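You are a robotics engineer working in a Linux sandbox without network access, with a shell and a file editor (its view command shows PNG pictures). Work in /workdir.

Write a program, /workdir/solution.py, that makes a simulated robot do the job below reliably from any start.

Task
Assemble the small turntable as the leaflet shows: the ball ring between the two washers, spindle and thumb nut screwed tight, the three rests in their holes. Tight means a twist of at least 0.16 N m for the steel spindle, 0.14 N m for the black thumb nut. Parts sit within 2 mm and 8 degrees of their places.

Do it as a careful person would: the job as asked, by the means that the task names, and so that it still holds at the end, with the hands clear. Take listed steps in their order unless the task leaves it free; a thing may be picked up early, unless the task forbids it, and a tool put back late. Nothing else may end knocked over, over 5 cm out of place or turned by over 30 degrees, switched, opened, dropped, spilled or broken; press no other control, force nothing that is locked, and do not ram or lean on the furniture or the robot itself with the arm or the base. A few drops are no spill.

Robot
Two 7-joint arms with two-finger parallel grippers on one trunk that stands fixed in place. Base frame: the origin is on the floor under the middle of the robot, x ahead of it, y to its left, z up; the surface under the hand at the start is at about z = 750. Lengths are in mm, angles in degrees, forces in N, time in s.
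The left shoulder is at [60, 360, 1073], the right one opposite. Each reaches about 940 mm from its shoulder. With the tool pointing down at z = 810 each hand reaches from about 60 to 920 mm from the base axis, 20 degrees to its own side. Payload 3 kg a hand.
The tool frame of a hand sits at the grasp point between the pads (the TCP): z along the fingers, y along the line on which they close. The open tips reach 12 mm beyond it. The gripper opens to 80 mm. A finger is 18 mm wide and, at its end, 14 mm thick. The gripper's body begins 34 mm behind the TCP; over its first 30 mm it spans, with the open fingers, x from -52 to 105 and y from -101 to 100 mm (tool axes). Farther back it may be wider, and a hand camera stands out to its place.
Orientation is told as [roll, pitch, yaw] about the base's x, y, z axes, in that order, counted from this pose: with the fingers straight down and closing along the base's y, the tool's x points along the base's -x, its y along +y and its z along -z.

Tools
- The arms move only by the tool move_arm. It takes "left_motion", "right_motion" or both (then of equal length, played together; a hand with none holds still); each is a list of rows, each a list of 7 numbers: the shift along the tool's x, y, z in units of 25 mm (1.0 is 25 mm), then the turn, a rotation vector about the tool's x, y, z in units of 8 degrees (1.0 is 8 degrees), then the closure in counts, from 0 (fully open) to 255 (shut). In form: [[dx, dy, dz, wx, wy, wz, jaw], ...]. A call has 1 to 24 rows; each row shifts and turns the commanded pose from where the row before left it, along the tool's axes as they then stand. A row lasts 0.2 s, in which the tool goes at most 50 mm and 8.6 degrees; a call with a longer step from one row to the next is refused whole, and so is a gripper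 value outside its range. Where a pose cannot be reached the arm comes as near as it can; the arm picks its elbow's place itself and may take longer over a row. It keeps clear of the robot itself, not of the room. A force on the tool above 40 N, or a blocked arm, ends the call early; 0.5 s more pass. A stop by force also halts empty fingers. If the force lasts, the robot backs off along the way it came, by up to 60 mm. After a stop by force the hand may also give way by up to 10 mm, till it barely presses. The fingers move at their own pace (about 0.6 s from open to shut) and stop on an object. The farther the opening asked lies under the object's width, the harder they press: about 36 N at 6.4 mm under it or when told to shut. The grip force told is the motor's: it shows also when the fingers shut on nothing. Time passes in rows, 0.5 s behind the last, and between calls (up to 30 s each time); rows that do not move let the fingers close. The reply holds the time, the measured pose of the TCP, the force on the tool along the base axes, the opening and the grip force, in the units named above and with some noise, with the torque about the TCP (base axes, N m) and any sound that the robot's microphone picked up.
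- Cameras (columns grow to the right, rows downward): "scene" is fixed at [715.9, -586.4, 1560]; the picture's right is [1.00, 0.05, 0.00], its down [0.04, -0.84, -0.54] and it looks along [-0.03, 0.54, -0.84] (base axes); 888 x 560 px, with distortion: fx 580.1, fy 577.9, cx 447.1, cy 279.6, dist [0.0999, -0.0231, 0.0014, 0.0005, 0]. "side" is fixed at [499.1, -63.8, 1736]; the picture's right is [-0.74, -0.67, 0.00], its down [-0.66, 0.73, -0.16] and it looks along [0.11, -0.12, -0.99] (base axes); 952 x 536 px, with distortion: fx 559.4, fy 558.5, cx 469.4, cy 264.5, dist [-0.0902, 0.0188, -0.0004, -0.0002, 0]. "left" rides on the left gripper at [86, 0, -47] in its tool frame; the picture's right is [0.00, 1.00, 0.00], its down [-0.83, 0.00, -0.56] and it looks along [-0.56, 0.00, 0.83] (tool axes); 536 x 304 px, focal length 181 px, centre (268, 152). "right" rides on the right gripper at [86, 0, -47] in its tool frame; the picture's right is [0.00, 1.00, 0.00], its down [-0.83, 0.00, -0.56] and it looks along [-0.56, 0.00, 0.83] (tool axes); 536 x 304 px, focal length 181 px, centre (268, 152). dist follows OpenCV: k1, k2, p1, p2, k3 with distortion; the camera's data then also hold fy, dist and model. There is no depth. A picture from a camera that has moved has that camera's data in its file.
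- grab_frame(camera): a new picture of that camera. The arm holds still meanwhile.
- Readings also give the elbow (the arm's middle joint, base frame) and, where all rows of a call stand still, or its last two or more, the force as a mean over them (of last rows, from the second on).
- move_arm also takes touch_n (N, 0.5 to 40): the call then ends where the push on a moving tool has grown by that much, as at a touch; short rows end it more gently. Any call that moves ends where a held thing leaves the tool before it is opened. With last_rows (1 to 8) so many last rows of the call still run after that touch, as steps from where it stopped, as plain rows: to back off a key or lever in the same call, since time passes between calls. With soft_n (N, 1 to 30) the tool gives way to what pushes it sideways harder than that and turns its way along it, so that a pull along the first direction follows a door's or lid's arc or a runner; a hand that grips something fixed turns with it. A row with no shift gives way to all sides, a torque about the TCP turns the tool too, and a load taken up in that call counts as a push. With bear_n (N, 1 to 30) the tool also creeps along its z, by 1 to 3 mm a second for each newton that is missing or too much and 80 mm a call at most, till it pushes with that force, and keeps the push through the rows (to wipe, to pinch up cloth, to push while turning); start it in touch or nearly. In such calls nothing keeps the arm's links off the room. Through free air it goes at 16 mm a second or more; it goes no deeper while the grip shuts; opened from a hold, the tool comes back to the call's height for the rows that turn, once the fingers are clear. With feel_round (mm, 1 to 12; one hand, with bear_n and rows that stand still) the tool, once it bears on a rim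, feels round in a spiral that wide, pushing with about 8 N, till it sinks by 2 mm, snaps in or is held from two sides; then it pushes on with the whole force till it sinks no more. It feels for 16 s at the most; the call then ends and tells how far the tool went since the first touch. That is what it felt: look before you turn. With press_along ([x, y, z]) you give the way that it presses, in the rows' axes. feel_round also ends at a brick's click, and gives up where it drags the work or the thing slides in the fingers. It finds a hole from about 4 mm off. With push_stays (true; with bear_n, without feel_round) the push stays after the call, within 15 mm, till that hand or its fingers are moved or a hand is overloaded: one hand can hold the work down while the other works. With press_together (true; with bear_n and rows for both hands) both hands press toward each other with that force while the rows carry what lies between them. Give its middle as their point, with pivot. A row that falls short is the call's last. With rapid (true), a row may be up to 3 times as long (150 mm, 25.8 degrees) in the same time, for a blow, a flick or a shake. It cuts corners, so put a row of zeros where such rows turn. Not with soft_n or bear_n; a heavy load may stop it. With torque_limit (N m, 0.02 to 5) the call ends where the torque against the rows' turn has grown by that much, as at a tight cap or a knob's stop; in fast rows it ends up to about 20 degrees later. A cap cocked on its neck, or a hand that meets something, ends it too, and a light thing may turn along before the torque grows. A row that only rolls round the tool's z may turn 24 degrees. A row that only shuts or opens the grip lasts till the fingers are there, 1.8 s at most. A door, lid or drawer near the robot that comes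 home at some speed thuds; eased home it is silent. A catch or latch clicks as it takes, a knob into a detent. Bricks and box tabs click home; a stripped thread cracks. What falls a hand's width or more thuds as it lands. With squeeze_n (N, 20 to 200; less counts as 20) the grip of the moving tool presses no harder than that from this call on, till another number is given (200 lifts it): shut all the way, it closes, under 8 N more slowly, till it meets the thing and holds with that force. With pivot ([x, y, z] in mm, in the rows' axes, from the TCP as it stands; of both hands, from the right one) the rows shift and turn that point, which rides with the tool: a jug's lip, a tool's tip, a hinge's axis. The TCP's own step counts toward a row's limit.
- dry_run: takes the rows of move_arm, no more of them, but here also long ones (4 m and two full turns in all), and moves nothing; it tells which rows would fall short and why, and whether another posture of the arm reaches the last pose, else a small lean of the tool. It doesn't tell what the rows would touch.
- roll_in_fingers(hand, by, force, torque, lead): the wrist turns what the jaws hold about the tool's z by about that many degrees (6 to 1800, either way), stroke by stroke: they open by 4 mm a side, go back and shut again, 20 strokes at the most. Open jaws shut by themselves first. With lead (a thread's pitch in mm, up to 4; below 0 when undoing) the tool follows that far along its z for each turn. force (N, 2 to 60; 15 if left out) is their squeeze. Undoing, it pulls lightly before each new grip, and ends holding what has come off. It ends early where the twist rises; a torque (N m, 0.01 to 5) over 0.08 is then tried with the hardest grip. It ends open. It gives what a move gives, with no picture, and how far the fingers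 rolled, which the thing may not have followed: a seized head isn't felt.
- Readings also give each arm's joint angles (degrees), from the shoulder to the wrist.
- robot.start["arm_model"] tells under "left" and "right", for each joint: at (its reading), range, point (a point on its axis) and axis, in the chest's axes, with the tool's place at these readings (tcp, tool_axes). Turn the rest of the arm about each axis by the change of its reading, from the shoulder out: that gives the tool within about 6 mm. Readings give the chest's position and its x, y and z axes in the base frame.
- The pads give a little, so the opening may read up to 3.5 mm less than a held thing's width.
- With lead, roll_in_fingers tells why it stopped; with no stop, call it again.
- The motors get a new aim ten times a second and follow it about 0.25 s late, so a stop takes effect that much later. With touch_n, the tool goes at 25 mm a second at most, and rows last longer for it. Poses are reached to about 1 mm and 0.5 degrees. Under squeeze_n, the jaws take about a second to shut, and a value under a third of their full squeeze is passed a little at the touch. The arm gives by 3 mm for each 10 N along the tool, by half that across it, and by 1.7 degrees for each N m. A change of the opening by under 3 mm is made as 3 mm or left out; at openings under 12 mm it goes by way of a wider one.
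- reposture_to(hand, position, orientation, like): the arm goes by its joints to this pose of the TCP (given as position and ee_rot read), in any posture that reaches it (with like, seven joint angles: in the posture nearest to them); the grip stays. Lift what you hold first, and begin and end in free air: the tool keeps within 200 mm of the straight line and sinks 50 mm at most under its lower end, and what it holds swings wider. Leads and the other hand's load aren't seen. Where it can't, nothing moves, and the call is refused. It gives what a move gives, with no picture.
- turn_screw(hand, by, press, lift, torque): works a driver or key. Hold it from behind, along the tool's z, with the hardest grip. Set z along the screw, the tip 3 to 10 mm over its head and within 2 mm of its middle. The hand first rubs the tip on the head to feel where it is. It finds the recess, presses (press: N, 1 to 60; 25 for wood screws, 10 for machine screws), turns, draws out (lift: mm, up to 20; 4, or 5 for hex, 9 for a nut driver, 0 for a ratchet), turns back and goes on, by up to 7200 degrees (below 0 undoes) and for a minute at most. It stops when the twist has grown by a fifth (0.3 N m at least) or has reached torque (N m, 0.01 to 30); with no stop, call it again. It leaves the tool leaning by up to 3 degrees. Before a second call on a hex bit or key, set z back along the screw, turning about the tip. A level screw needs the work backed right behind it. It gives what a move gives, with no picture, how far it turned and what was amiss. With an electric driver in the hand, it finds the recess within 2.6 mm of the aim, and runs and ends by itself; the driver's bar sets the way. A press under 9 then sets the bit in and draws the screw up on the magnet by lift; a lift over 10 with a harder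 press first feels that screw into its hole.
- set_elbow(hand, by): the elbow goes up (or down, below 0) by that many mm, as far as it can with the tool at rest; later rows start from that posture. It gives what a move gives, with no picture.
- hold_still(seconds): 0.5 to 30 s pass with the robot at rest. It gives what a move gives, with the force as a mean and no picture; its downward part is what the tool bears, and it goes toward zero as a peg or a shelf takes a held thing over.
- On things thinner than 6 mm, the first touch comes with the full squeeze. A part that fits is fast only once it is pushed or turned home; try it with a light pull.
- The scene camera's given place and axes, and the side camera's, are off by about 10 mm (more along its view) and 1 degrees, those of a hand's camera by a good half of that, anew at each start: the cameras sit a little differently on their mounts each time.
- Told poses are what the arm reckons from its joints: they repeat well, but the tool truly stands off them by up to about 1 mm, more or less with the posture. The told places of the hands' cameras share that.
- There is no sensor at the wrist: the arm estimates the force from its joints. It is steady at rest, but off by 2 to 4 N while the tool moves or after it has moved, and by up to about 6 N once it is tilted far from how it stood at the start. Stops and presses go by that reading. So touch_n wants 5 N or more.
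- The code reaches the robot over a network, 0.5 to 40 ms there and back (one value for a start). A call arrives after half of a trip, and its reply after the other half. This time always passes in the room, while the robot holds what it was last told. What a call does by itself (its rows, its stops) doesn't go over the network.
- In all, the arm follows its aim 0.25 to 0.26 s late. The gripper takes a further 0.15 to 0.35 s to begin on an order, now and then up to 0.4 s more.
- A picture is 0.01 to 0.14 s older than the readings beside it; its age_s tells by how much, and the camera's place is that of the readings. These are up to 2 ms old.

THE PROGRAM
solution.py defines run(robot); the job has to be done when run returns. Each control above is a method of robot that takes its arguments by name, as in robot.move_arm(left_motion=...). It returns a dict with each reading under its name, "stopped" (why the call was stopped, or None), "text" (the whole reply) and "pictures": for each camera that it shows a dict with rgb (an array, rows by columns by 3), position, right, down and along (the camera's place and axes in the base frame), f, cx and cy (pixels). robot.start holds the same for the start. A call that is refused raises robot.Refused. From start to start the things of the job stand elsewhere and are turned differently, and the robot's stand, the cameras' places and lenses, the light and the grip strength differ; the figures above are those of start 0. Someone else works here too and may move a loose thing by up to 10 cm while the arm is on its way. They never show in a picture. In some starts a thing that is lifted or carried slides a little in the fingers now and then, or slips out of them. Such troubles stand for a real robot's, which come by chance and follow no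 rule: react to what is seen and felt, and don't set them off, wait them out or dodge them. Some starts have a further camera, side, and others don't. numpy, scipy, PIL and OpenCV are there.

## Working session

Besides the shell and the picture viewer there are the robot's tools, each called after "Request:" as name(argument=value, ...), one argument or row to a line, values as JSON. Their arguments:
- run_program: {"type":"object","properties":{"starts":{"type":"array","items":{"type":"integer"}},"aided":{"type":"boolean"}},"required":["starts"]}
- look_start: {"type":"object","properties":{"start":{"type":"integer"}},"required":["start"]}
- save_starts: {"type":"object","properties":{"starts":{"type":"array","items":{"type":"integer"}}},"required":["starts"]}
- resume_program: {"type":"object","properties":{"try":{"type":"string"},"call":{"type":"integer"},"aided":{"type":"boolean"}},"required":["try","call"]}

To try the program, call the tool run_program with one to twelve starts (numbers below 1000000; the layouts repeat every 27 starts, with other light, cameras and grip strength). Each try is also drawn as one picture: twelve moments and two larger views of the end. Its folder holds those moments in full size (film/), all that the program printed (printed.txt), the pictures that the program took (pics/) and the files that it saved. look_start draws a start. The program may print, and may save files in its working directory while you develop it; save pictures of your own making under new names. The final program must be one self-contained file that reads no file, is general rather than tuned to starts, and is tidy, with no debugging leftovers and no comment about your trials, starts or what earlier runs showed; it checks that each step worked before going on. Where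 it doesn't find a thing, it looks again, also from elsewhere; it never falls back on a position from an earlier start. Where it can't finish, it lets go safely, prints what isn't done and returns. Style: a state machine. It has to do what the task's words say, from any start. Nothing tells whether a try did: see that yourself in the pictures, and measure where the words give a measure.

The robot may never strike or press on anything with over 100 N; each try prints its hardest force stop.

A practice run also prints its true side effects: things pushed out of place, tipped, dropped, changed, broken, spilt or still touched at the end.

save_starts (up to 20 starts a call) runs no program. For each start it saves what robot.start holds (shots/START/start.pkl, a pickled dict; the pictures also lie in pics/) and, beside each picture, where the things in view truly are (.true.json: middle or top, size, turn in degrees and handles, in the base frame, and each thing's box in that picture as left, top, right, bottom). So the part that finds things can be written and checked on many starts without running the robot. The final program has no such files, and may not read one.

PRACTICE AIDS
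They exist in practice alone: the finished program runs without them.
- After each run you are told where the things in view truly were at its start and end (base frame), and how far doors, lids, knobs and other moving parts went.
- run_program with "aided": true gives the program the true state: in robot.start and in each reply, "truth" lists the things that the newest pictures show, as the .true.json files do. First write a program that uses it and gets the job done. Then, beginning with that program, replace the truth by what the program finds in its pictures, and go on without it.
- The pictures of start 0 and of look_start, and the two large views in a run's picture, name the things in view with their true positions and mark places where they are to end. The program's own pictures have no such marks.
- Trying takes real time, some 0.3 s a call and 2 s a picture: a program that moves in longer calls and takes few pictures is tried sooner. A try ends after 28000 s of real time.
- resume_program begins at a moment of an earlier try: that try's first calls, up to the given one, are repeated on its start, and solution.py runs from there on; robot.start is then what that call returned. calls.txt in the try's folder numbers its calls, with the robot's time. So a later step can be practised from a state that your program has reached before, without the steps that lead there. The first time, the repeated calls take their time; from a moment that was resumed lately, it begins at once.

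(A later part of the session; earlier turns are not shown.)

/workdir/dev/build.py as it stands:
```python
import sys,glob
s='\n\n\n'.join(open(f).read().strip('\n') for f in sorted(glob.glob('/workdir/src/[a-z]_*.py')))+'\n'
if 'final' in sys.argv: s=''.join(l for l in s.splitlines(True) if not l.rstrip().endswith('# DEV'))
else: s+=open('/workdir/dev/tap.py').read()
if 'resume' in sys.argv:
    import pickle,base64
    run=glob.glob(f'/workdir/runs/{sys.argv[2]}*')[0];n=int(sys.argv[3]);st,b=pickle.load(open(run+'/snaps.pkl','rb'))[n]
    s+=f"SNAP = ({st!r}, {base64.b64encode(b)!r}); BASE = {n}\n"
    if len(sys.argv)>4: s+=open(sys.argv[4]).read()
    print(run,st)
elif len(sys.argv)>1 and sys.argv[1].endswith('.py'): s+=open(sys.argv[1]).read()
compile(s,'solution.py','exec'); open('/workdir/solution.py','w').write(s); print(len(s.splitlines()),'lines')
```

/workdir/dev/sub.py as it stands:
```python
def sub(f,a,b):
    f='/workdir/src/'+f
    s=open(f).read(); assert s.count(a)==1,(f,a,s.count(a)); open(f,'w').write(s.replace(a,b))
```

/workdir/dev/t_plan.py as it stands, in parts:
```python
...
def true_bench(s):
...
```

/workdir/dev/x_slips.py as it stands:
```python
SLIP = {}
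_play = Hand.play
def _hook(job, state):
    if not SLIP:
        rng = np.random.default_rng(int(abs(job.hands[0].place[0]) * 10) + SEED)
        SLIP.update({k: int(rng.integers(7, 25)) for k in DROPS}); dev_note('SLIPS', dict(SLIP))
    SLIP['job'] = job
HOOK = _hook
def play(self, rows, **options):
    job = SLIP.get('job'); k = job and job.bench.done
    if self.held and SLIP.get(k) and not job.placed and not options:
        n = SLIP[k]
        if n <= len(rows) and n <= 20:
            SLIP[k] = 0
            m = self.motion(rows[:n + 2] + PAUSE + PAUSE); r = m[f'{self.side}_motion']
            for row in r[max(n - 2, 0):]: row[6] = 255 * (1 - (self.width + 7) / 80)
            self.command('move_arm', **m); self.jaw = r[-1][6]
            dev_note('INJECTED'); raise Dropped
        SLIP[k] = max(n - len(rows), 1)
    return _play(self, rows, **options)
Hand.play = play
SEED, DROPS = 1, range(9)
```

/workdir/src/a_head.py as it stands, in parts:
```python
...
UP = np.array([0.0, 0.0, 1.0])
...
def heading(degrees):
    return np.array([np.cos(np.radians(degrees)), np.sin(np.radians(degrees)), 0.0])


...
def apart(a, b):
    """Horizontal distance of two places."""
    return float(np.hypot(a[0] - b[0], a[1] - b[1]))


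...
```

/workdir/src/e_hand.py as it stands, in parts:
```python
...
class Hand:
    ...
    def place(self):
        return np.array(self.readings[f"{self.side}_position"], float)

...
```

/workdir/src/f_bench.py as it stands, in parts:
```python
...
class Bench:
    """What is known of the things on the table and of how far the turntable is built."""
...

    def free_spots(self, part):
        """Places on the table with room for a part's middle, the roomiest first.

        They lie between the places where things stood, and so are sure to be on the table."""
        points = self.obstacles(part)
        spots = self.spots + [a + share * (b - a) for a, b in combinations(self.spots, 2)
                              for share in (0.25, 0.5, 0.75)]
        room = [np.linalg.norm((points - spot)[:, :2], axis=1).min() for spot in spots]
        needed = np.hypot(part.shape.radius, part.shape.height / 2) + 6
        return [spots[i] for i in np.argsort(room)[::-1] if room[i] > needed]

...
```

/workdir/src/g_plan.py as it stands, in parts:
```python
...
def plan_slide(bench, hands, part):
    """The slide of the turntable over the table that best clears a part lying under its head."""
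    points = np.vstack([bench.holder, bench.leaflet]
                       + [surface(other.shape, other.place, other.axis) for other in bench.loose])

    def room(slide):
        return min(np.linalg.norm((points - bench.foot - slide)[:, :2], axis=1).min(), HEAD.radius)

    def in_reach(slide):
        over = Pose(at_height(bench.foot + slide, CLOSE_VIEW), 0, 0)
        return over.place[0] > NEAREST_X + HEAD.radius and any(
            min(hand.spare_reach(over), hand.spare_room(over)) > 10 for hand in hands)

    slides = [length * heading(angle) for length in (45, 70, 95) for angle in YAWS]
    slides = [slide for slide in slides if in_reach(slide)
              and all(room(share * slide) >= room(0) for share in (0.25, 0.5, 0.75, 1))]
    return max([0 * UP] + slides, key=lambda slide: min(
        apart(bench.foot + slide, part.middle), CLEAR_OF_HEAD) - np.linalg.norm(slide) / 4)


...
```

Request:
run_program(
  starts=[5012,5013,5014,5015,5016,5017,5018,5019,5020,5021,5022,5023],
  aided=false,
)

```text
start 5012: the program ran to its end; ended at 998 s after 513 calls; force stops 0; side effects: none; picture: runs/057_start5012/film.png
truly, at the start (base frame, mm): iron turntable foot middle [397.0, 76.0, 767.0], turned 134.0 degrees; steel washer middle [722.0, -139.0, 776.0], turned -30.0 degrees; brass ball ring middle [789.0, -21.0, 777.0], turned -30.0 degrees; steel washer middle [756.0, -80.0, 776.0], turned -30.0 degrees; turntable head middle [534.0, 189.0, 761.0], turned -151.0 degrees; red pot rest middle [825.0, -108.0, 777.0], turned -30.0 degrees; red pot rest middle [802.0, -148.0, 777.0], turned -30.0 degrees; red pot rest middle [780.0, -188.0, 777.0], turned -30.0 degrees; steel spindle middle [859.0, -49.0, 791.0], turned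 150.0 degrees; black thumb nut middle [540.0, -112.0, 755.0], turned -14.0 degrees; parts holder middle [789.0, -99.0, 763.0], turned -30.0 degrees; small turntable leaflet middle [839.0, 208.0, 883.0], turned -48.0 degrees
truly, at the end (base frame, mm): iron turntable foot middle [396.0, 76.0, 767.0], turned 133.0 degrees; steel washer middle [397.0, 76.0, 798.0], turned 14.0 degrees; brass ball ring middle [397.0, 76.0, 803.0], turned 44.0 degrees; steel washer middle [397.0, 76.0, 808.0], turned 14.0 degrees; turntable head middle [397.0, 76.0, 821.0], turned -134.0 degrees; red pot rest middle [433.0, 41.0, 830.0], turned 47.0 degrees; red pot rest middle [409.0, 125.0, 830.0], turned 17.0 degrees; red pot rest middle [349.0, 62.0, 830.0], turned 174.0 degrees; steel spindle middle [396.0, 76.0, 809.0], turned 97.0 degrees; black thumb nut middle [396.0, 76.0, 840.0], turned -1.0 degrees
The spindle is tight: the twist rose to 0.28 N m.
The nut is tight: the twist rose to 0.26 N m.
The rest has slipped out of the fingers.
The turntable is assembled.

start 5013: the program ran to its end; ended at 780 s after 347 calls; force stops 0; side effects: none; picture: runs/057_start5013/film.png
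truly, at the start (base frame, mm): iron turntable foot middle [653.0, 40.0, 767.0], turned 100.0 degrees; steel washer middle [660.0, -179.0, 776.0], turned -52.0 degrees; brass ball ring middle [767.0, -95.0, 777.0], turned -52.0 degrees; steel washer middle [714.0, -137.0, 776.0], turned -52.0 degrees; turntable head middle [534.0, 193.0, 761.0], turned 122.0 degrees; red pot rest middle [767.0, -189.0, 777.0], turned -52.0 degrees; red pot rest middle [731.0, -218.0, 777.0], turned -52.0 degrees; red pot rest middle [695.0, -246.0, 777.0], turned -52.0 degrees; steel spindle middle [821.0, -148.0, 791.0], turned 128.0 degrees; black thumb nut middle [452.0, 64.0, 755.0], turned -81.0 degrees; parts holder middle [737.0, -167.0, 763.0], turned -52.0 degrees; small turntable leaflet middle [912.0, 160.0, 883.0], turned -55.0 degrees
truly, at the end (base frame, mm): iron turntable foot middle [653.0, 38.0, 767.0], turned 98.0 degrees; steel washer middle [652.0, 38.0, 808.0], turned -18.0 degrees; brass ball ring middle [653.0, 39.0, 803.0], turned -38.0 degrees; steel washer middle [653.0, 38.0, 798.0], turned -39.0 degrees; turntable head middle [653.0, 39.0, 821.0], turned 105.0 degrees; red pot rest middle [665.0, 87.0, 830.0], turned -22.0 degrees; red pot rest middle [688.0, 3.0, 830.0], turned -82.0 degrees; red pot rest middle [604.0, 26.0, 830.0], turned -12.0 degrees; steel spindle middle [653.0, 38.0, 809.0], turned -121.0 degrees; black thumb nut middle [653.0, 38.0, 840.0], turned -83.0 degrees
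The spindle is tight: the twist rose to 0.28 N m.
The nut is tight: the twist rose to 0.26 N m.
The rest has slipped out of the fingers.
The turntable is assembled.

start 5014: the program ran to its end; ended at 834 s after 400 calls; force stops 0; side effects: none; picture: runs/057_start5014/film.png
truly, at the start (base frame, mm): iron turntable foot middle [688.0, 123.0, 767.0], turned 115.0 degrees; steel washer middle [692.0, -138.0, 776.0], turned -25.0 degrees; brass ball ring middle [750.0, -15.0, 777.0], turned -25.0 degrees; steel washer middle [721.0, -76.0, 776.0], turned -25.0 degrees; turntable head middle [465.0, 163.0, 761.0], turned 145.0 degrees; red pot rest middle [792.0, -99.0, 777.0], turned -25.0 degrees; red pot rest middle [773.0, -140.0, 777.0], turned -25.0 degrees; red pot rest middle [753.0, -182.0, 777.0], turned -25.0 degrees; steel spindle middle [822.0, -37.0, 791.0], turned 155.0 degrees; black thumb nut middle [648.0, -10.0, 755.0], turned -110.0 degrees; parts holder middle [756.0, -92.0, 763.0], turned -25.0 degrees; small turntable leaflet middle [852.0, 310.0, 883.0], turned -51.0 degrees
truly, at the end (base frame, mm): iron turntable foot middle [687.0, 123.0, 767.0], turned 112.0 degrees; steel washer middle [687.0, 122.0, 808.0], turned -11.0 degrees; brass ball ring middle [687.0, 123.0, 803.0], turned -10.0 degrees; steel washer middle [686.0, 123.0, 798.0], turned 18.0 degrees; turntable head middle [687.0, 123.0, 821.0], turned 159.0 degrees; red pot rest middle [737.0, 130.0, 830.0], turned 35.0 degrees; red pot rest middle [656.0, 162.0, 830.0], turned -55.0 degrees; red pot rest middle [669.0, 76.0, 830.0], turned -11.0 degrees; steel spindle middle [687.0, 123.0, 809.0], turned -80.0 degrees; black thumb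 nut middle [687.0, 123.0, 840.0], turned 177.0 degrees
The spindle is tight: the twist rose to 0.28 N m.
The nut is tight: the twist rose to 0.26 N m.
The turntable is assembled.

start 5015: the program ran to its end; ended at 770 s after 286 calls; force stops 0; side effects: none; picture: runs/057_start5015/film.png
truly, at the start (base frame, mm): iron turntable foot middle [493.0, -408.0, 767.0], turned -172.0 degrees; steel washer middle [358.0, -592.0, 776.0], turned -107.0 degrees; brass ball ring middle [489.0, -631.0, 777.0], turned -107.0 degrees; steel washer middle [423.0, -611.0, 776.0], turned -107.0 degrees; turntable head middle [396.0, -215.0, 761.0], turned 137.0 degrees; red pot rest middle [412.0, -685.0, 777.0], turned -107.0 degrees; red pot rest middle [368.0, -672.0, 777.0], turned -107.0 degrees; red pot rest middle [324.0, -658.0, 777.0], turned -107.0 degrees; steel spindle middle [477.0, -705.0, 791.0], turned 73.0 degrees; black thumb nut middle [334.0, -436.0, 755.0], turned -177.0 degrees; parts holder middle [412.0, -648.0, 763.0], turned -107.0 degrees; small turntable leaflet middle [727.0, -524.0, 883.0], turned -88.0 degrees
truly, at the end (base frame, mm): iron turntable foot middle [492.0, -410.0, 767.0], turned -175.0 degrees; steel washer middle [492.0, -410.0, 808.0], turned -47.0 degrees; brass ball ring middle [492.0, -410.0, 803.0], turned -79.0 degrees; steel washer middle [491.0, -410.0, 798.0], turned -64.0 degrees; turntable head middle [492.0, -410.0, 821.0], turned 102.0 degrees; red pot rest middle [507.0, -363.0, 830.0], turned -16.0 degrees; red pot rest middle [525.0, -447.0, 830.0], turned -77.0 degrees; red pot rest middle [443.0, -421.0, 830.0], turned -77.0 degrees; steel spindle middle [492.0, -410.0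, 809.0], turned -133.0 degrees; black thumb nut middle [492.0, -410.0, 840.0], turned 166.0 degrees; parts holder middle [412.0, -648.0, 763.0], turned -107.0 degrees
The spindle is tight: the twist rose to 0.28 N m.
The nut is tight: the twist rose to 0.26 N m.
The turntable is assembled.

start 5016: the program ran to its end; ended at 743 s after 262 calls; force stops 0; side effects: none; picture: runs/057_start5016/film.png
truly, at the start (base frame, mm): iron turntable foot middle [607.0, -43.0, 767.0], turned 13.0 degrees; steel washer middle [681.0, -288.0, 776.0], turned -36.0 degrees; brass ball ring middle [761.0, -178.0, 777.0], turned -36.0 degrees; steel washer middle [721.0, -233.0, 776.0], turned -36.0 degrees; turntable head middle [404.0, 11.0, 761.0], turned -138.0 degrees; red pot rest middle [787.0, -268.0, 777.0], turned -36.0 degrees; red pot rest middle [760.0, -305.0, 777.0], turned -36.0 degrees; red pot rest middle [733.0, -342.0, 777.0], turned -36.0 degrees; steel spindle middle [827.0, -213.0, 791.0], turned 144.0 degrees; black thumb nut middle [551.0, -230.0, 755.0], turned 30.0 degrees; small turntable leaflet middle [758.0, 150.0, 883.0], turned -50.0 degrees; parts holder middle [752.0, -255.0, 763.0], turned -36.0 degrees
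truly, at the end (base frame, mm): iron turntable foot middle [606.0, -44.0, 767.0], turned 10.0 degrees; steel washer middle [607.0, -44.0, 808.0], turned -7.0 degrees; brass ball ring middle [606.0, -44.0, 803.0], turned -21.0 degrees; steel washer middle [606.0, -44.0, 798.0], turned -21.0 degrees; turntable head middle [606.0, -44.0, 821.0], turned -154.0 degrees; red pot rest middle [634.0, -3.0, 830.0], turned -22.0 degrees; red pot rest middle [628.0, -89.0, 830.0], turned -81.0 degrees; red pot rest middle [556.0, -40.0, 830.0], turned -5.0 degrees; steel spindle middle [606.0, -44.0, 809.0], turned -91.0 degrees; black thumb nut middle [606.0, -44.0, 840.0], turned 45.0 degrees; door middle [475.0, 899.0, 999.0], turned to 0.0 degrees (shut 0.0, open 100.0); door lever middle [679.0, 695.0, 1021.0], turned to -0.0 degrees (shut 0.0, open 40.0)
truly, parts that move: door lever turns from 0 (shut) to 40 (open) degrees: -0 at the start, -0 to -0 on the way, -0 at the end; door turns from 0 (shut) to 100 (open) degrees: 0 at the start, 0 to 0 on the way, 0 at the end
The spindle is tight: the twist rose to 0.28 N m.
The nut is tight: the twist rose to 0.26 N m.
The turntable is assembled.

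start 5017: the program ran to its end; ended at 858 s after 376 calls; force stops 0; side effects: none; picture: runs/057_start5017/film.png
truly, at the start (base frame, mm): iron turntable foot middle [682.0, 112.0, 767.0], turned 167.0 degrees; steel washer middle [646.0, -113.0, 776.0], turned -50.0 degrees; brass ball ring middle [751.0, -26.0, 777.0], turned -50.0 degrees; steel washer middle [699.0, -69.0, 776.0], turned -50.0 degrees; turntable head middle [450.0, 160.0, 761.0], turned -20.0 degrees; red pot rest middle [754.0, -120.0, 777.0], turned -50.0 degrees; red pot rest middle [718.0, -149.0, 777.0], turned -50.0 degrees; red pot rest middle [683.0, -179.0, 777.0], turned -50.0 degrees; steel spindle middle [806.0, -76.0, 791.0], turned 130.0 degrees; black thumb nut middle [624.0, -15.0, 755.0], turned -144.0 degrees; parts holder middle [723.0, -99.0, 763.0], turned -50.0 degrees; small turntable leaflet middle [800.0, 337.0, 883.0], turned -50.0 degrees
truly, at the end (base frame, mm): iron turntable foot middle [680.0, 112.0, 767.0], turned 166.0 degrees; steel washer middle [680.0, 112.0, 798.0], turned -54.0 degrees; brass ball ring middle [680.0, 112.0, 803.0], turned -39.0 degrees; steel washer middle [680.0, 112.0, 808.0], turned -32.0 degrees; turntable head middle [679.0, 112.0, 821.0], turned -14.0 degrees; red pot rest middle [716.0, 77.0, 830.0], turned -20.0 degrees; red pot rest middle [691.0, 160.0, 830.0], turned -35.0 degrees; red pot rest middle [631.0, 98.0, 830.0], turned -20.0 degrees; steel spindle middle [680.0, 112.0, 809.0], turned -119.0 degrees; black thumb nut middle [680.0, 112.0, 840.0], turned 139.0 degrees
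The spindle is tight: the twist rose to 0.28 N m.
The head has slipped out of the fingers.
The nut is tight: the twist rose to 0.26 N m.
The turntable is assembled.

start 5018: the program ran to its end; ended at 729 s after 307 calls; force stops 0; side effects: none; picture: runs/057_start5018/film.png
truly, at the start (base frame, mm): iron turntable foot middle [631.0, 97.0, 767.0], turned 3.0 degrees; steel washer middle [700.0, -152.0, 776.0], turned -24.0 degrees; brass ball ring middle [754.0, -28.0, 777.0], turned -24.0 degrees; steel washer middle [727.0, -90.0, 776.0], turned -24.0 degrees; turntable head middle [502.0, 267.0, 761.0], turned 168.0 degrees; red pot rest middle [799.0, -110.0, 777.0], turned -24.0 degrees; red pot rest middle [781.0, -153.0, 777.0], turned -24.0 degrees; red pot rest middle [762.0, -195.0, 777.0], turned -24.0 degrees; steel spindle middle [826.0, -48.0, 791.0], turned 156.0 degrees; black thumb nut middle [410.0, 69.0, 755.0], turned -151.0 degrees; parts holder middle [762.0, -105.0, 763.0], turned -24.0 degrees; small turntable leaflet middle [840.0, 264.0, 883.0], turned -50.0 degrees
truly, at the end (base frame, mm): iron turntable foot middle [631.0, 97.0, 767.0], turned 3.0 degrees; steel washer middle [631.0, 97.0, 798.0], turned 5.0 degrees; brass ball ring middle [631.0, 97.0, 803.0], turned -10.0 degrees; steel washer middle [631.0, 97.0, 808.0], turned 5.0 degrees; turntable head middle [631.0, 97.0, 821.0], turned 150.0 degrees; red pot rest middle [606.0, 54.0, 830.0], turned -7.0 degrees; red pot rest middle [681.0, 98.0, 830.0], turned -8.0 degrees; red pot rest middle [606.0, 141.0, 830.0], turned 52.0 degrees; steel spindle middle [631.0, 97.0, 809.0], turned -76.0 degrees; black thumb nut middle [631.0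, 97.0, 840.0], turned -151.0 degrees
The spindle is tight: the twist rose to 0.28 N m.
The nut is tight: the twist rose to 0.26 N m.
The turntable is assembled.

start 5019: the program ran to its end; ended at 762 s after 294 calls; force stops 0; side effects: none; picture: runs/057_start5019/film.png
truly, at the start (base frame, mm): iron turntable foot middle [648.0, -40.0, 767.0], turned -104.0 degrees; steel washer middle [699.0, -220.0, 776.0], turned -42.0 degrees; brass ball ring middle [790.0, -119.0, 777.0], turned -42.0 degrees; steel washer middle [745.0, -170.0, 776.0], turned -42.0 degrees; turntable head middle [507.0, 111.0, 761.0], turned 92.0 degrees; red pot rest middle [806.0, -212.0, 777.0], turned -42.0 degrees; red pot rest middle [775.0, -246.0, 777.0], turned -42.0 degrees; red pot rest middle [744.0, -280.0, 777.0], turned -42.0 degrees; steel spindle middle [852.0, -162.0, 791.0], turned 138.0 degrees; black thumb nut middle [548.0, -120.0, 755.0], turned -139.0 degrees; small turntable leaflet middle [855.0, 158.0, 883.0], turned -39.0 degrees; parts holder middle [773.0, -195.0, 763.0], turned -42.0 degrees
truly, at the end (base frame, mm): iron turntable foot middle [647.0, -40.0, 767.0], turned -106.0 degrees; steel washer middle [648.0, -40.0, 808.0], turned -28.0 degrees; brass ball ring middle [648.0, -40.0, 803.0], turned -28.0 degrees; steel washer middle [647.0, -41.0, 798.0], turned -28.0 degrees; turntable head middle [648.0, -41.0, 821.0], turned 74.0 degrees; red pot rest middle [684.0, -6.0, 830.0], turned -27.0 degrees; red pot rest middle [660.0, -90.0, 830.0], turned 19.0 degrees; red pot rest middle [600.0, -27.0, 830.0], turned -43.0 degrees; steel spindle middle [647.0, -40.0, 809.0], turned -96.0 degrees; black thumb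 nut middle [647.0, -40.0, 840.0], turned -154.0 degrees; door middle [511.0, 935.0, 999.0], turned to 0.0 degrees (shut 0.0, open 100.0)
truly, parts that move: door turns from 0 (shut) to 100 (open) degrees: 0 at the start, 0 to 0 on the way, 0 at the end
The spindle is tight: the twist rose to 0.28 N m.
The nut is tight: the twist rose to 0.26 N m.
The turntable is assembled.

start 5020: the program ran to its end; ended at 1162 s after 490 calls; force stops 0; side effects: none; picture: runs/057_start5020/film.png
truly, at the start (base frame, mm): iron turntable foot middle [589.0, -78.0, 767.0], turned 75.0 degrees; steel washer middle [621.0, -268.0, 776.0], turned -54.0 degrees; brass ball ring middle [731.0, -188.0, 777.0], turned -54.0 degrees; steel washer middle [676.0, -228.0, 776.0], turned -54.0 degrees; turntable head middle [461.0, 91.0, 761.0], turned -113.0 degrees; red pot rest middle [728.0, -282.0, 777.0], turned -54.0 degrees; red pot rest middle [691.0, -309.0, 777.0], turned -54.0 degrees; red pot rest middle [653.0, -336.0, 777.0], turned -54.0 degrees; steel spindle middle [783.0, -242.0, 791.0], turned 126.0 degrees; black thumb nut middle [484.0, -190.0, 755.0], turned 106.0 degrees; parts holder middle [699.0, -259.0, 763.0], turned -54.0 degrees; small turntable leaflet middle [880.0, 27.0, 883.0], turned -59.0 degrees
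truly, at the end (base frame, mm): iron turntable foot middle [531.0, -108.0, 767.0], turned 71.0 degrees; steel washer middle [531.0, -108.0, 808.0], turned -27.0 degrees; brass ball ring middle [531.0, -108.0, 803.0], turned -44.0 degrees; steel washer middle [531.0, -108.0, 798.0], turned -43.0 degrees; turntable head middle [531.0, -108.0, 821.0], turned -134.0 degrees; red pot rest middle [483.0, -122.0, 830.0], turned -131.0 degrees; red pot rest middle [567.0, -143.0, 830.0], turned -58.0 degrees; red pot rest middle [543.0, -60.0, 830.0], turned -13.0 degrees; steel spindle middle [531.0, -108.0, 809.0], turned -25.0 degrees; black thumb nut middle [531.0, -108.0, 840.0], turned 102.0 degrees; door middle [475.0, 899.0, 999.0], turned to 0.0 degrees (shut 0.0, open 100.0); door lever middle [679.0, 695.0, 1021.0], turned to -0.0 degrees (shut 0.0, open 40.0)
truly, parts that move: door lever turns from 0 (shut) to 40 (open) degrees: -0 at the start, -0 to -0 on the way, -0 at the end; door turns from 0 (shut) to 100 (open) degrees: 0 at the start, 0 to 0 on the way, 0 at the end
The spindle has slipped out of the fingers.
The spindle is tight: the twist rose to 0.28 N m.
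The nut is tight: the twist rose to 0.26 N m.
The rest has slipped out of the fingers.
The turntable is assembled.

start 5021: the program ran to its end; ended at 754 s after 283 calls; force stops 0; side effects: none; picture: runs/057_start5021/film.png
truly, at the start (base frame, mm): iron turntable foot middle [633.0, -86.0, 767.0], turned -52.0 degrees; steel washer middle [687.0, -235.0, 776.0], turned -70.0 degrees; brass ball ring middle [815.0, -189.0, 777.0], turned -70.0 degrees; steel washer middle [751.0, -212.0, 776.0], turned -70.0 degrees; turntable head middle [528.0, 110.0, 761.0], turned -116.0 degrees; red pot rest middle [786.0, -279.0, 777.0], turned -70.0 degrees; red pot rest middle [742.0, -294.0, 777.0], turned -70.0 degrees; red pot rest middle [699.0, -310.0, 777.0], turned -70.0 degrees; steel spindle middle [850.0, -256.0, 791.0], turned 110.0 degrees; black thumb nut middle [454.0, -100.0, 755.0], turned -47.0 degrees; small turntable leaflet middle [793.0, 168.0, 883.0], turned -49.0 degrees; parts holder middle [764.0, -248.0, 763.0], turned -70.0 degrees
truly, at the end (base frame, mm): iron turntable foot middle [631.0, -86.0, 767.0], turned -55.0 degrees; steel washer middle [631.0, -86.0, 798.0], turned -56.0 degrees; brass ball ring middle [632.0, -86.0, 803.0], turned -55.0 degrees; steel washer middle [632.0, -86.0, 808.0], turned -41.0 degrees; turntable head middle [632.0, -87.0, 821.0], turned -135.0 degrees; red pot rest middle [645.0, -38.0, 830.0], turned -40.0 degrees; red pot rest middle [583.0, -100.0, 830.0], turned -56.0 degrees; red pot rest middle [667.0, -122.0, 830.0], turned -85.0 degrees; steel spindle middle [631.0, -86.0, 809.0], turned -126.0 degrees; black thumb nut middle [631.0, -86.0, 840.0], turned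 -62.0 degrees; door middle [511.0, 935.0, 999.0], turned to 0.0 degrees (shut 0.0, open 100.0)
truly, parts that move: door turns from 0 (shut) to 100 (open) degrees: 0 at the start, 0 to 0 on the way, 0 at the end
The spindle is tight: the twist rose to 0.28 N m.
The nut is tight: the twist rose to 0.26 N m.
The turntable is assembled.

start 5022: the program ran to its end; ended at 744 s after 270 calls; force stops 0; side effects: none; picture: runs/057_start5022/film.png
truly, at the start (base frame, mm): iron turntable foot middle [649.0, -69.0, 767.0], turned -65.0 degrees; steel washer middle [711.0, -266.0, 776.0], turned -32.0 degrees; brass ball ring middle [784.0, -151.0, 777.0], turned -32.0 degrees; steel washer middle [748.0, -209.0, 776.0], turned -32.0 degrees; turntable head middle [499.0, 68.0, 761.0], turned -60.0 degrees; red pot rest middle [816.0, -240.0, 777.0], turned -32.0 degrees; red pot rest middle [791.0, -279.0, 777.0], turned -32.0 degrees; red pot rest middle [766.0, -318.0, 777.0], turned -32.0 degrees; steel spindle middle [852.0, -183.0, 791.0], turned 148.0 degrees; black thumb nut middle [475.0, -189.0, 755.0], turned -68.0 degrees; small turntable leaflet middle [850.0, 74.0, 883.0], turned -39.0 degrees
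truly, at the end (base frame, mm): iron turntable foot middle [649.0, -69.0, 767.0], turned -66.0 degrees; steel washer middle [649.0, -69.0, 808.0], turned -19.0 degrees; brass ball ring middle [649.0, -69.0, 803.0], turned -18.0 degrees; steel washer middle [649.0, -69.0, 798.0], turned -18.0 degrees; turntable head middle [649.0, -69.0, 821.0], turned -76.0 degrees; red pot rest middle [698.0, -58.0, 830.0], turned -17.0 degrees; red pot rest middle [614.0, -33.0, 830.0], turned -62.0 degrees; red pot rest middle [635.0, -117.0, 830.0], turned 13.0 degrees; steel spindle middle [649.0, -69.0, 809.0], turned -87.0 degrees; black thumb nut middle [649.0, -69.0, 840.0], turned -69.0 degrees; door middle [475.0, 899.0, 999.0], turned to 0.0 degrees (shut 0.0, open 100.0); door lever middle [679.0, 695.0, 1021.0], turned to -0.0 degrees (shut 0.0, open 40.0)
truly, parts that move: door lever turns from 0 (shut) to 40 (open) degrees: -0 at the start, -0 to -0 on the way, -0 at the end; door turns from 0 (shut) to 100 (open) degrees: 0 at the start, 0 to 0 on the way, 0 at the end
The spindle is tight: the twist rose to 0.28 N m.
The nut is tight: the twist rose to 0.26 N m.
The turntable is assembled.

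start 5023: the program ran to its end; ended at 734 s after 260 calls; force stops 0; side effects: none; picture: runs/057_start5023/film.png
truly, at the start (base frame, mm): iron turntable foot middle [655.0, -88.0, 767.0], turned -42.0 degrees; steel washer middle [649.0, -271.0, 776.0], turned -49.0 degrees; brass ball ring middle [751.0, -181.0, 777.0], turned -49.0 degrees; steel washer middle [700.0, -226.0, 776.0], turned -49.0 degrees; turntable head middle [497.0, 9.0, 761.0], turned 136.0 degrees; red pot rest middle [756.0, -275.0, 777.0], turned -49.0 degrees; red pot rest middle [722.0, -305.0, 777.0], turned -49.0 degrees; red pot rest middle [687.0, -336.0, 777.0], turned -49.0 degrees; steel spindle middle [807.0, -230.0, 791.0], turned 131.0 degrees; black thumb nut middle [451.0, -173.0, 755.0], turned 111.0 degrees; small turntable leaflet middle [738.0, 155.0, 883.0], turned -49.0 degrees; parts holder middle [725.0, -254.0, 763.0], turned -49.0 degrees
truly, at the end (base frame, mm): iron turntable foot middle [654.0, -89.0, 767.0], turned -43.0 degrees; steel washer middle [655.0, -89.0, 808.0], turned -19.0 degrees; brass ball ring middle [655.0, -89.0, 803.0], turned -37.0 degrees; steel washer middle [655.0, -88.0, 798.0], turned -38.0 degrees; turntable head middle [655.0, -89.0, 821.0], turned 118.0 degrees; red pot rest middle [657.0, -39.0, 830.0], turned -4.0 degrees; red pot rest middle [611.0, -112.0, 830.0], turned -20.0 degrees; red pot rest middle [697.0, -115.0, 830.0], turned -49.0 degrees; steel spindle middle [654.0, -89.0, 809.0], turned -102.0 degrees; black thumb nut middle [654.0, -89.0, 840.0], turned 89.0 degrees; door middle [475.0, 899.0, 999.0], turned to 0.0 degrees (shut 0.0, open 100.0)
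truly, parts that move: door turns from 0 (shut) to 100 (open) degrees: 0 at the start, 0 to 0 on the way, 0 at the end
The spindle is tight: the twist rose to 0.28 N m.
The nut is tight: the twist rose to 0.26 N m.
The turntable is assembled.
```

View /workdir/runs/057_start5020/film.png

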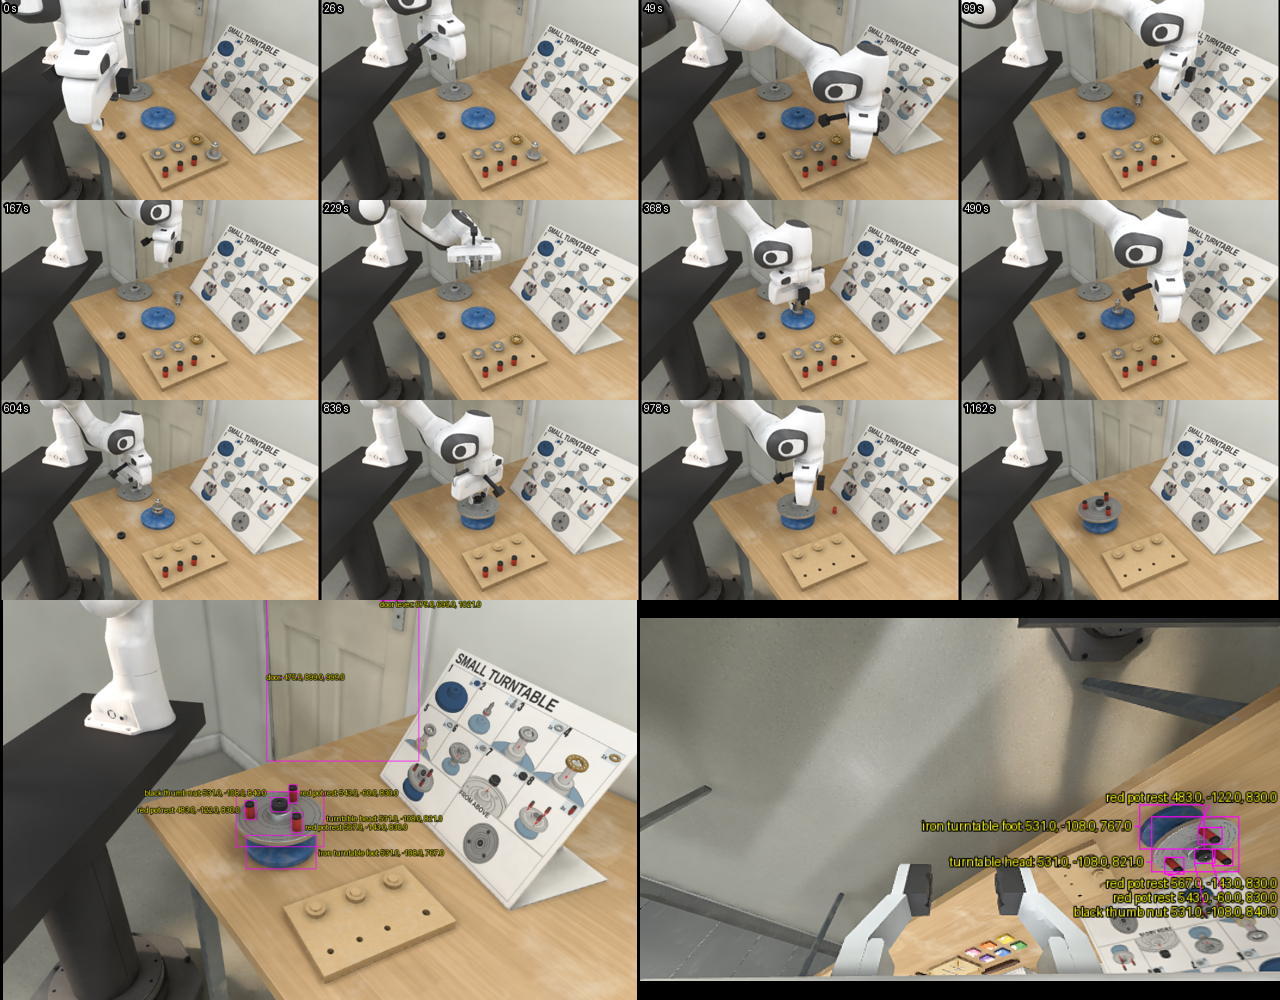

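```bash
cd /workdir; diff <(grep -n "stride\|^GRIPS\|Grip(" old/final_a.py | sed 's/^[0-9]*://') <(grep -n "stride\|^GRIPS\|Grip(" old/final_b.py | sed 's/^[0-9]*://'); ls runs/057_start5020/pics | tr '\n' ' '; cat dev/tap.py
```

```text
14c14
<          "ring": Grip(40, (3,), 3), "head": Grip(42, (17,), 6), "nut": Grip(28, (7,), 7),
---
>          "ring": Grip(40, (3,), 3), "head": Grip(42, (17,), 6), "nut": Grip(28, (5.5,), 8.5),
21a22
>             hand.glide(moved._replace(place=hand.place + slide), stride=10)
000_left.json 000_left.png 000_right.json 000_right.png 000_scene.json 000_scene.png 000_side.json 000_side.png 005_right.json 005_right.png 008_right.json 008_right.png 010_right.json 010_right.png 013_right.json 013_right.png 017_right.json 017_right.png 020_right.json 020_right.png 025_right.json 025_right.png 039_right.json 039_right.png 042_right.json 042_right.png 044_right.json 044_right.png 048_right.json 048_right.png 051_right.json 051_right.png 053_right.json 053_right.png 057_right.json 057_right.png 059_right.json 059_right.png 062_right.json 062_right.png 066_right.json 066_right.png 068_right.json 068_right.png 071_right.json 071_right.png 085_right.json 085_right.png 096_right.json 096_right.png 127_right.json 127_right.png 167_right.json 167_right.png 181_right.json 181_right.png 200_right.json 200_right.png 210_right.json 210_right.png 225_right.json 225_right.png 244_right.json 244_right.png 251_right.json 251_right.png 260_right.json 260_right.png 279_right.json 279_right.png 283_right.json 283_right.png 295_right.json 295_right.png 305_right.json 305_right.png 310_right.json 310_right.png 317_right.json 317_right.png 336_right.json 336_right.png 340_right.json 340_right.png 348_right.json 348_right.png 359_right.json 359_right.png 363_right.json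 363_right.png 372_right.json 372_right.png 374_right.json 374_right.png 376_right.json 376_right.png 379_right.json 379_right.png 382_right.json 382_right.png 384_right.json 384_right.png 389_right.json 389_right.png 401_right.json 401_right.png 409_right.json 409_right.png 421_right.json 421_right.png 423_right.json 423_right.png 425_right.json 425_right.png 428_right.json 428_right.png 458_right.json 458_right.png 474_right.json 474_right.png 476_right.json 476_right.png 478_right.json 478_right.png 500_right.json 500_right.png 510_right.json 510_right.png 523_right.json 523_right.png 525_right.json 525_right.png 527_right.json 527_right.png 529_right.json 529_right.png 

import pickle, traceback, time as _time
np.set_printoptions(precision=2, suppress=True, linewidth=200)
class Tap:
    def __init__(s, robot):
        s.r = robot; s.start = robot.start; s.Refused = robot.Refused; s.log = []; s.truth = robot.start.get('truth')
    def __getattr__(s, name):
        def f(**k):
            r = getattr(s.r, name)(**k)
            if r.get('truth'): s.truth = r['truth']; dev_moves(s.truth)
            for l in r['text'].split('\n'):
                if l.startswith(('sound', 'hear')): dev_note('SOUND', l)
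            s.log.append((name, k, r)); return r
        return f
SNAP = None; BASE = 0; TAP = None; OUT = []
def _fmt(a):
    if isinstance(a, (float, np.floating)): return f'{a:.2f}'
    if isinstance(a, (tuple, list)): return '(' + ' '.join(map(_fmt, a)) + ')'
    return str(a)
def dev_note(*a): OUT.append('    ' + ' '.join(map(_fmt, a)))
def dev_truth(kinds):
    return ' '.join(f"{t['name'].split()[-1]}{[int(v) for v in t['centre']]}t{t.get('tilt')}" for t in (TAP.truth or []) if t['name'].split()[-1] in kinds)
def dev_yaws():
    return ' '.join(f"{t['name'].split()[-1]}{np.round(t['centre'],1)}y{t['yaw']}" for t in (TAP.truth or []) if t['name'].split()[-1] in ('foot', 'head', 'nut', 'spindle'))
LAST = {}
def dev_moves(truth):
    for t in truth:
        k = t['name'].split()[-1]
        if k in ('foot', 'holder', 'leaflet', 'head', 'nut'):
            c = np.array(t['centre'])
            if k in LAST and np.linalg.norm(LAST[k][0] - c) > 6 and abs(LAST[k][0][2] - c[2]) < 2 and c[2] < 770 + 200 * (k == 'leaflet'): dev_note('MOVED', k, LAST[k], c, t['yaw'])
            LAST[k] = (c, t['yaw'])
import io, base64
SNAPS = {}
class _P(pickle.Pickler):
    def persistent_id(s, o):
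        if o is TAP: return 'robot'
        if isinstance(o, type) and globals().get(o.__name__) is o and o.__module__ == Job.__module__: return o.__name__
        if isinstance(o, dict) and 'left_position' in o: return 'readings'
class _U(pickle.Unpickler):
    def persistent_load(s, k): return TAP if k == 'robot' else s.readings if k == 'readings' else _Old if k == 'Pick' and SNAP[0] in ('PLAN', 'HUNT') else globals()[k]
class _Old(tuple):
    def __new__(c, *a): return tuple.__new__(c, a)
def dev_state(job, state):
    keep, job.overviews = job.overviews, []
    b = io.BytesIO(); _P(b).dump(job); SNAPS.setdefault(len(TAP.log) + BASE, (state.name, b.getvalue())); job.overviews = keep
    d = job.bench.done; k = STEPS[d].kind if d < 9 else '-'
    OUT.append(f"#{len(TAP.log) + BASE} t{job.hands[0].readings['clock']:.0f} {d} {k} {state.name} " + (dev_truth([k, 'foot']) if state.name in ('PLAN', 'GRASP', 'SEAT', 'GIVE_UP', 'INSPECT') else ''))
    if HOOK: HOOK(job, state)
HOOK = None
def dev_roll(hand, reply):
    dev_note('roll', hand.place, hand.pose.yaw, reply['fingers rolled'], str(reply['stopped']))
_run = run
def run(robot):
    global TAP
    TAP = Tap(robot); OUT.clear(); LAST.clear(); SNAPS.clear(); dev_moves(TAP.truth or [])
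    try:
        if SNAP:
            u = _U(io.BytesIO(base64.b64decode(SNAP[1]))); u.readings = dict(robot.start); job = u.load()
            job.visits.clear(); globals().get('experiment', lambda job: job.run(State[SNAP[0]]))(job)
        else: _run(TAP)
    except Exception: OUT.append(traceback.format_exc()); print(OUT[-1][-600:])
    finally:
        if type(robot).__name__ != 'Replay':
            open('notes.txt', 'w').write('\n'.join(OUT) + '\n')
            pickle.dump(SNAPS, open('snaps.pkl', 'wb'))
            pickle.dump((robot.start, TAP.log), open('log.pkl', 'wb'))
```

```bash
cd /workdir; python - <<'E'
exec(open('dev/sub.py').read())
sub('f_bench.py','''    def free_spots(self, part):''','''    def is_on_table(self, place):
        """Whether a place lies amid the things that stood on the table, and so off its edge."""
        stood = np.vstack([self.holder, self.leaflet, self.spots])[:, :2].astype(np.float32)
        return cv2.pointPolygonTest(cv2.convexHull(stood), place[:2].tolist(), False) >= 0

    def free_spots(self, part):''')
sub('g_plan.py','''    slides = [slide for slide in slides if in_reach(slide)
''','''    slides = [slide for slide in slides if in_reach(slide) and bench.is_on_table(bench.foot + slide)
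''')
E
cat > dev/t_slide.py <<'E'
exec(open('/workdir/dev/t_plan.py').read().split("if __name__")[0])
for s in range(27):
    b,hands=true_bench(s); b.loose=[p for p in b.loose if p.kind=='rest'][:1]; b.done=8; part=b.loose[0]; out=[]
    for a in range(0,360,45):
        part.place=b.foot+90*heading(a)+8*UP; part.axis=heading(a+90)
        new=plan_slide(b,hands,part); keep=Bench.is_on_table; Bench.is_on_table=lambda s,p:True
        old=plan_slide(b,hands,part); Bench.is_on_table=keep
        out.append('%3.0f/%3.0f'%(apart(b.foot+old,part.middle),apart(b.foot+new,part.middle)))
    print('%2d'%s,' '.join(out))
E
python dev/build.py; timeout 500 python dev/t_slide.py
```

```text
2082 lines
 0 187/187 187/187 186/186 164/164 185/185 187/187 187/187 187/187
 1 187/187 186/186 164/164 139/139 160/160 185/185 187/187 187/187
 2 187/187 187/187 187/187 174/174 187/187 187/187 187/187 187/187
 3 187/182 187/180 186/186 171/171 187/187 187/187 187/187 187/187
 4 187/187 187/187 182/182 151/151 156/156 185/185 187/187 187/187
 5 187/174 187/136 182/134 171/171 187/187 187/187 187/187 187/187
 6 187/174 187/139 187/160 182/171 187/187 187/187 187/187 187/187
 7 187/187 187/187 182/182 151/151 137/137 171/171 187/187 187/187
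 8 187/187 186/186 164/164 160/160 185/185 187/187 187/187 187/187
 9 187/187 187/187 182/182 180/180 186/186 185/185 187/187 187/187
10 187/187 187/187 182/182 180/180 187/187 187/187 187/187 187/187
11 187/187 187/187 186/186 180/180 187/187 187/187 187/187 187/187
12 187/187 187/187 174/174 171/171 187/187 185/185 187/187 187/187
13 187/187 187/187 182/182 149/149 162/162 180/180 187/187 187/187
14 187/186 187/180 187/187 174/174 187/187 187/187 187/187 187/187
15 187/187 187/187 182/182 171/171 187/187 187/187 187/187 187/187
16 187/187 187/187 186/186 187/187 187/187 182/182 187/187 187/187
17 129/ 92 171/146 187/180 187/187 187/187 187/182 182/151 151/ 92
18 187/187 187/187 182/182 180/180 187/187 187/187 187/187 187/187
19 187/187 187/187 174/174 180/180 187/187 187/187 187/187 187/187
20 185/185 187/187 187/187 187/187 185/185 187/187 187/187 187/187
21 187/187 187/187 187/187 187/187 187/187 187/187 187/187 187/187
22 187/187 187/187 174/174 180/180 187/187 187/187 187/187 187/187
23 187/187 187/187 186/186 180/180 187/187 187/187 187/187 187/187
24 187/187 187/187 182/182 171/171 187/187 187/187 187/187 187/187
25 187/187 187/187 182/182 180/180 187/187 187/187 187/187 187/187
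26 187/187 187/187 174/174 180/180 187/187 187/187 187/187 187/187
```

```bash
cd /workdir; sed -i 's/and so off its edge\."""/and so surely on it."""/' src/f_bench.py; sed -i 's/^SEED, DROPS = 1,/SEED, DROPS = 2,/' dev/x_slips.py; python dev/build.py dev/x_slips.py
```

```text
2104 lines
```

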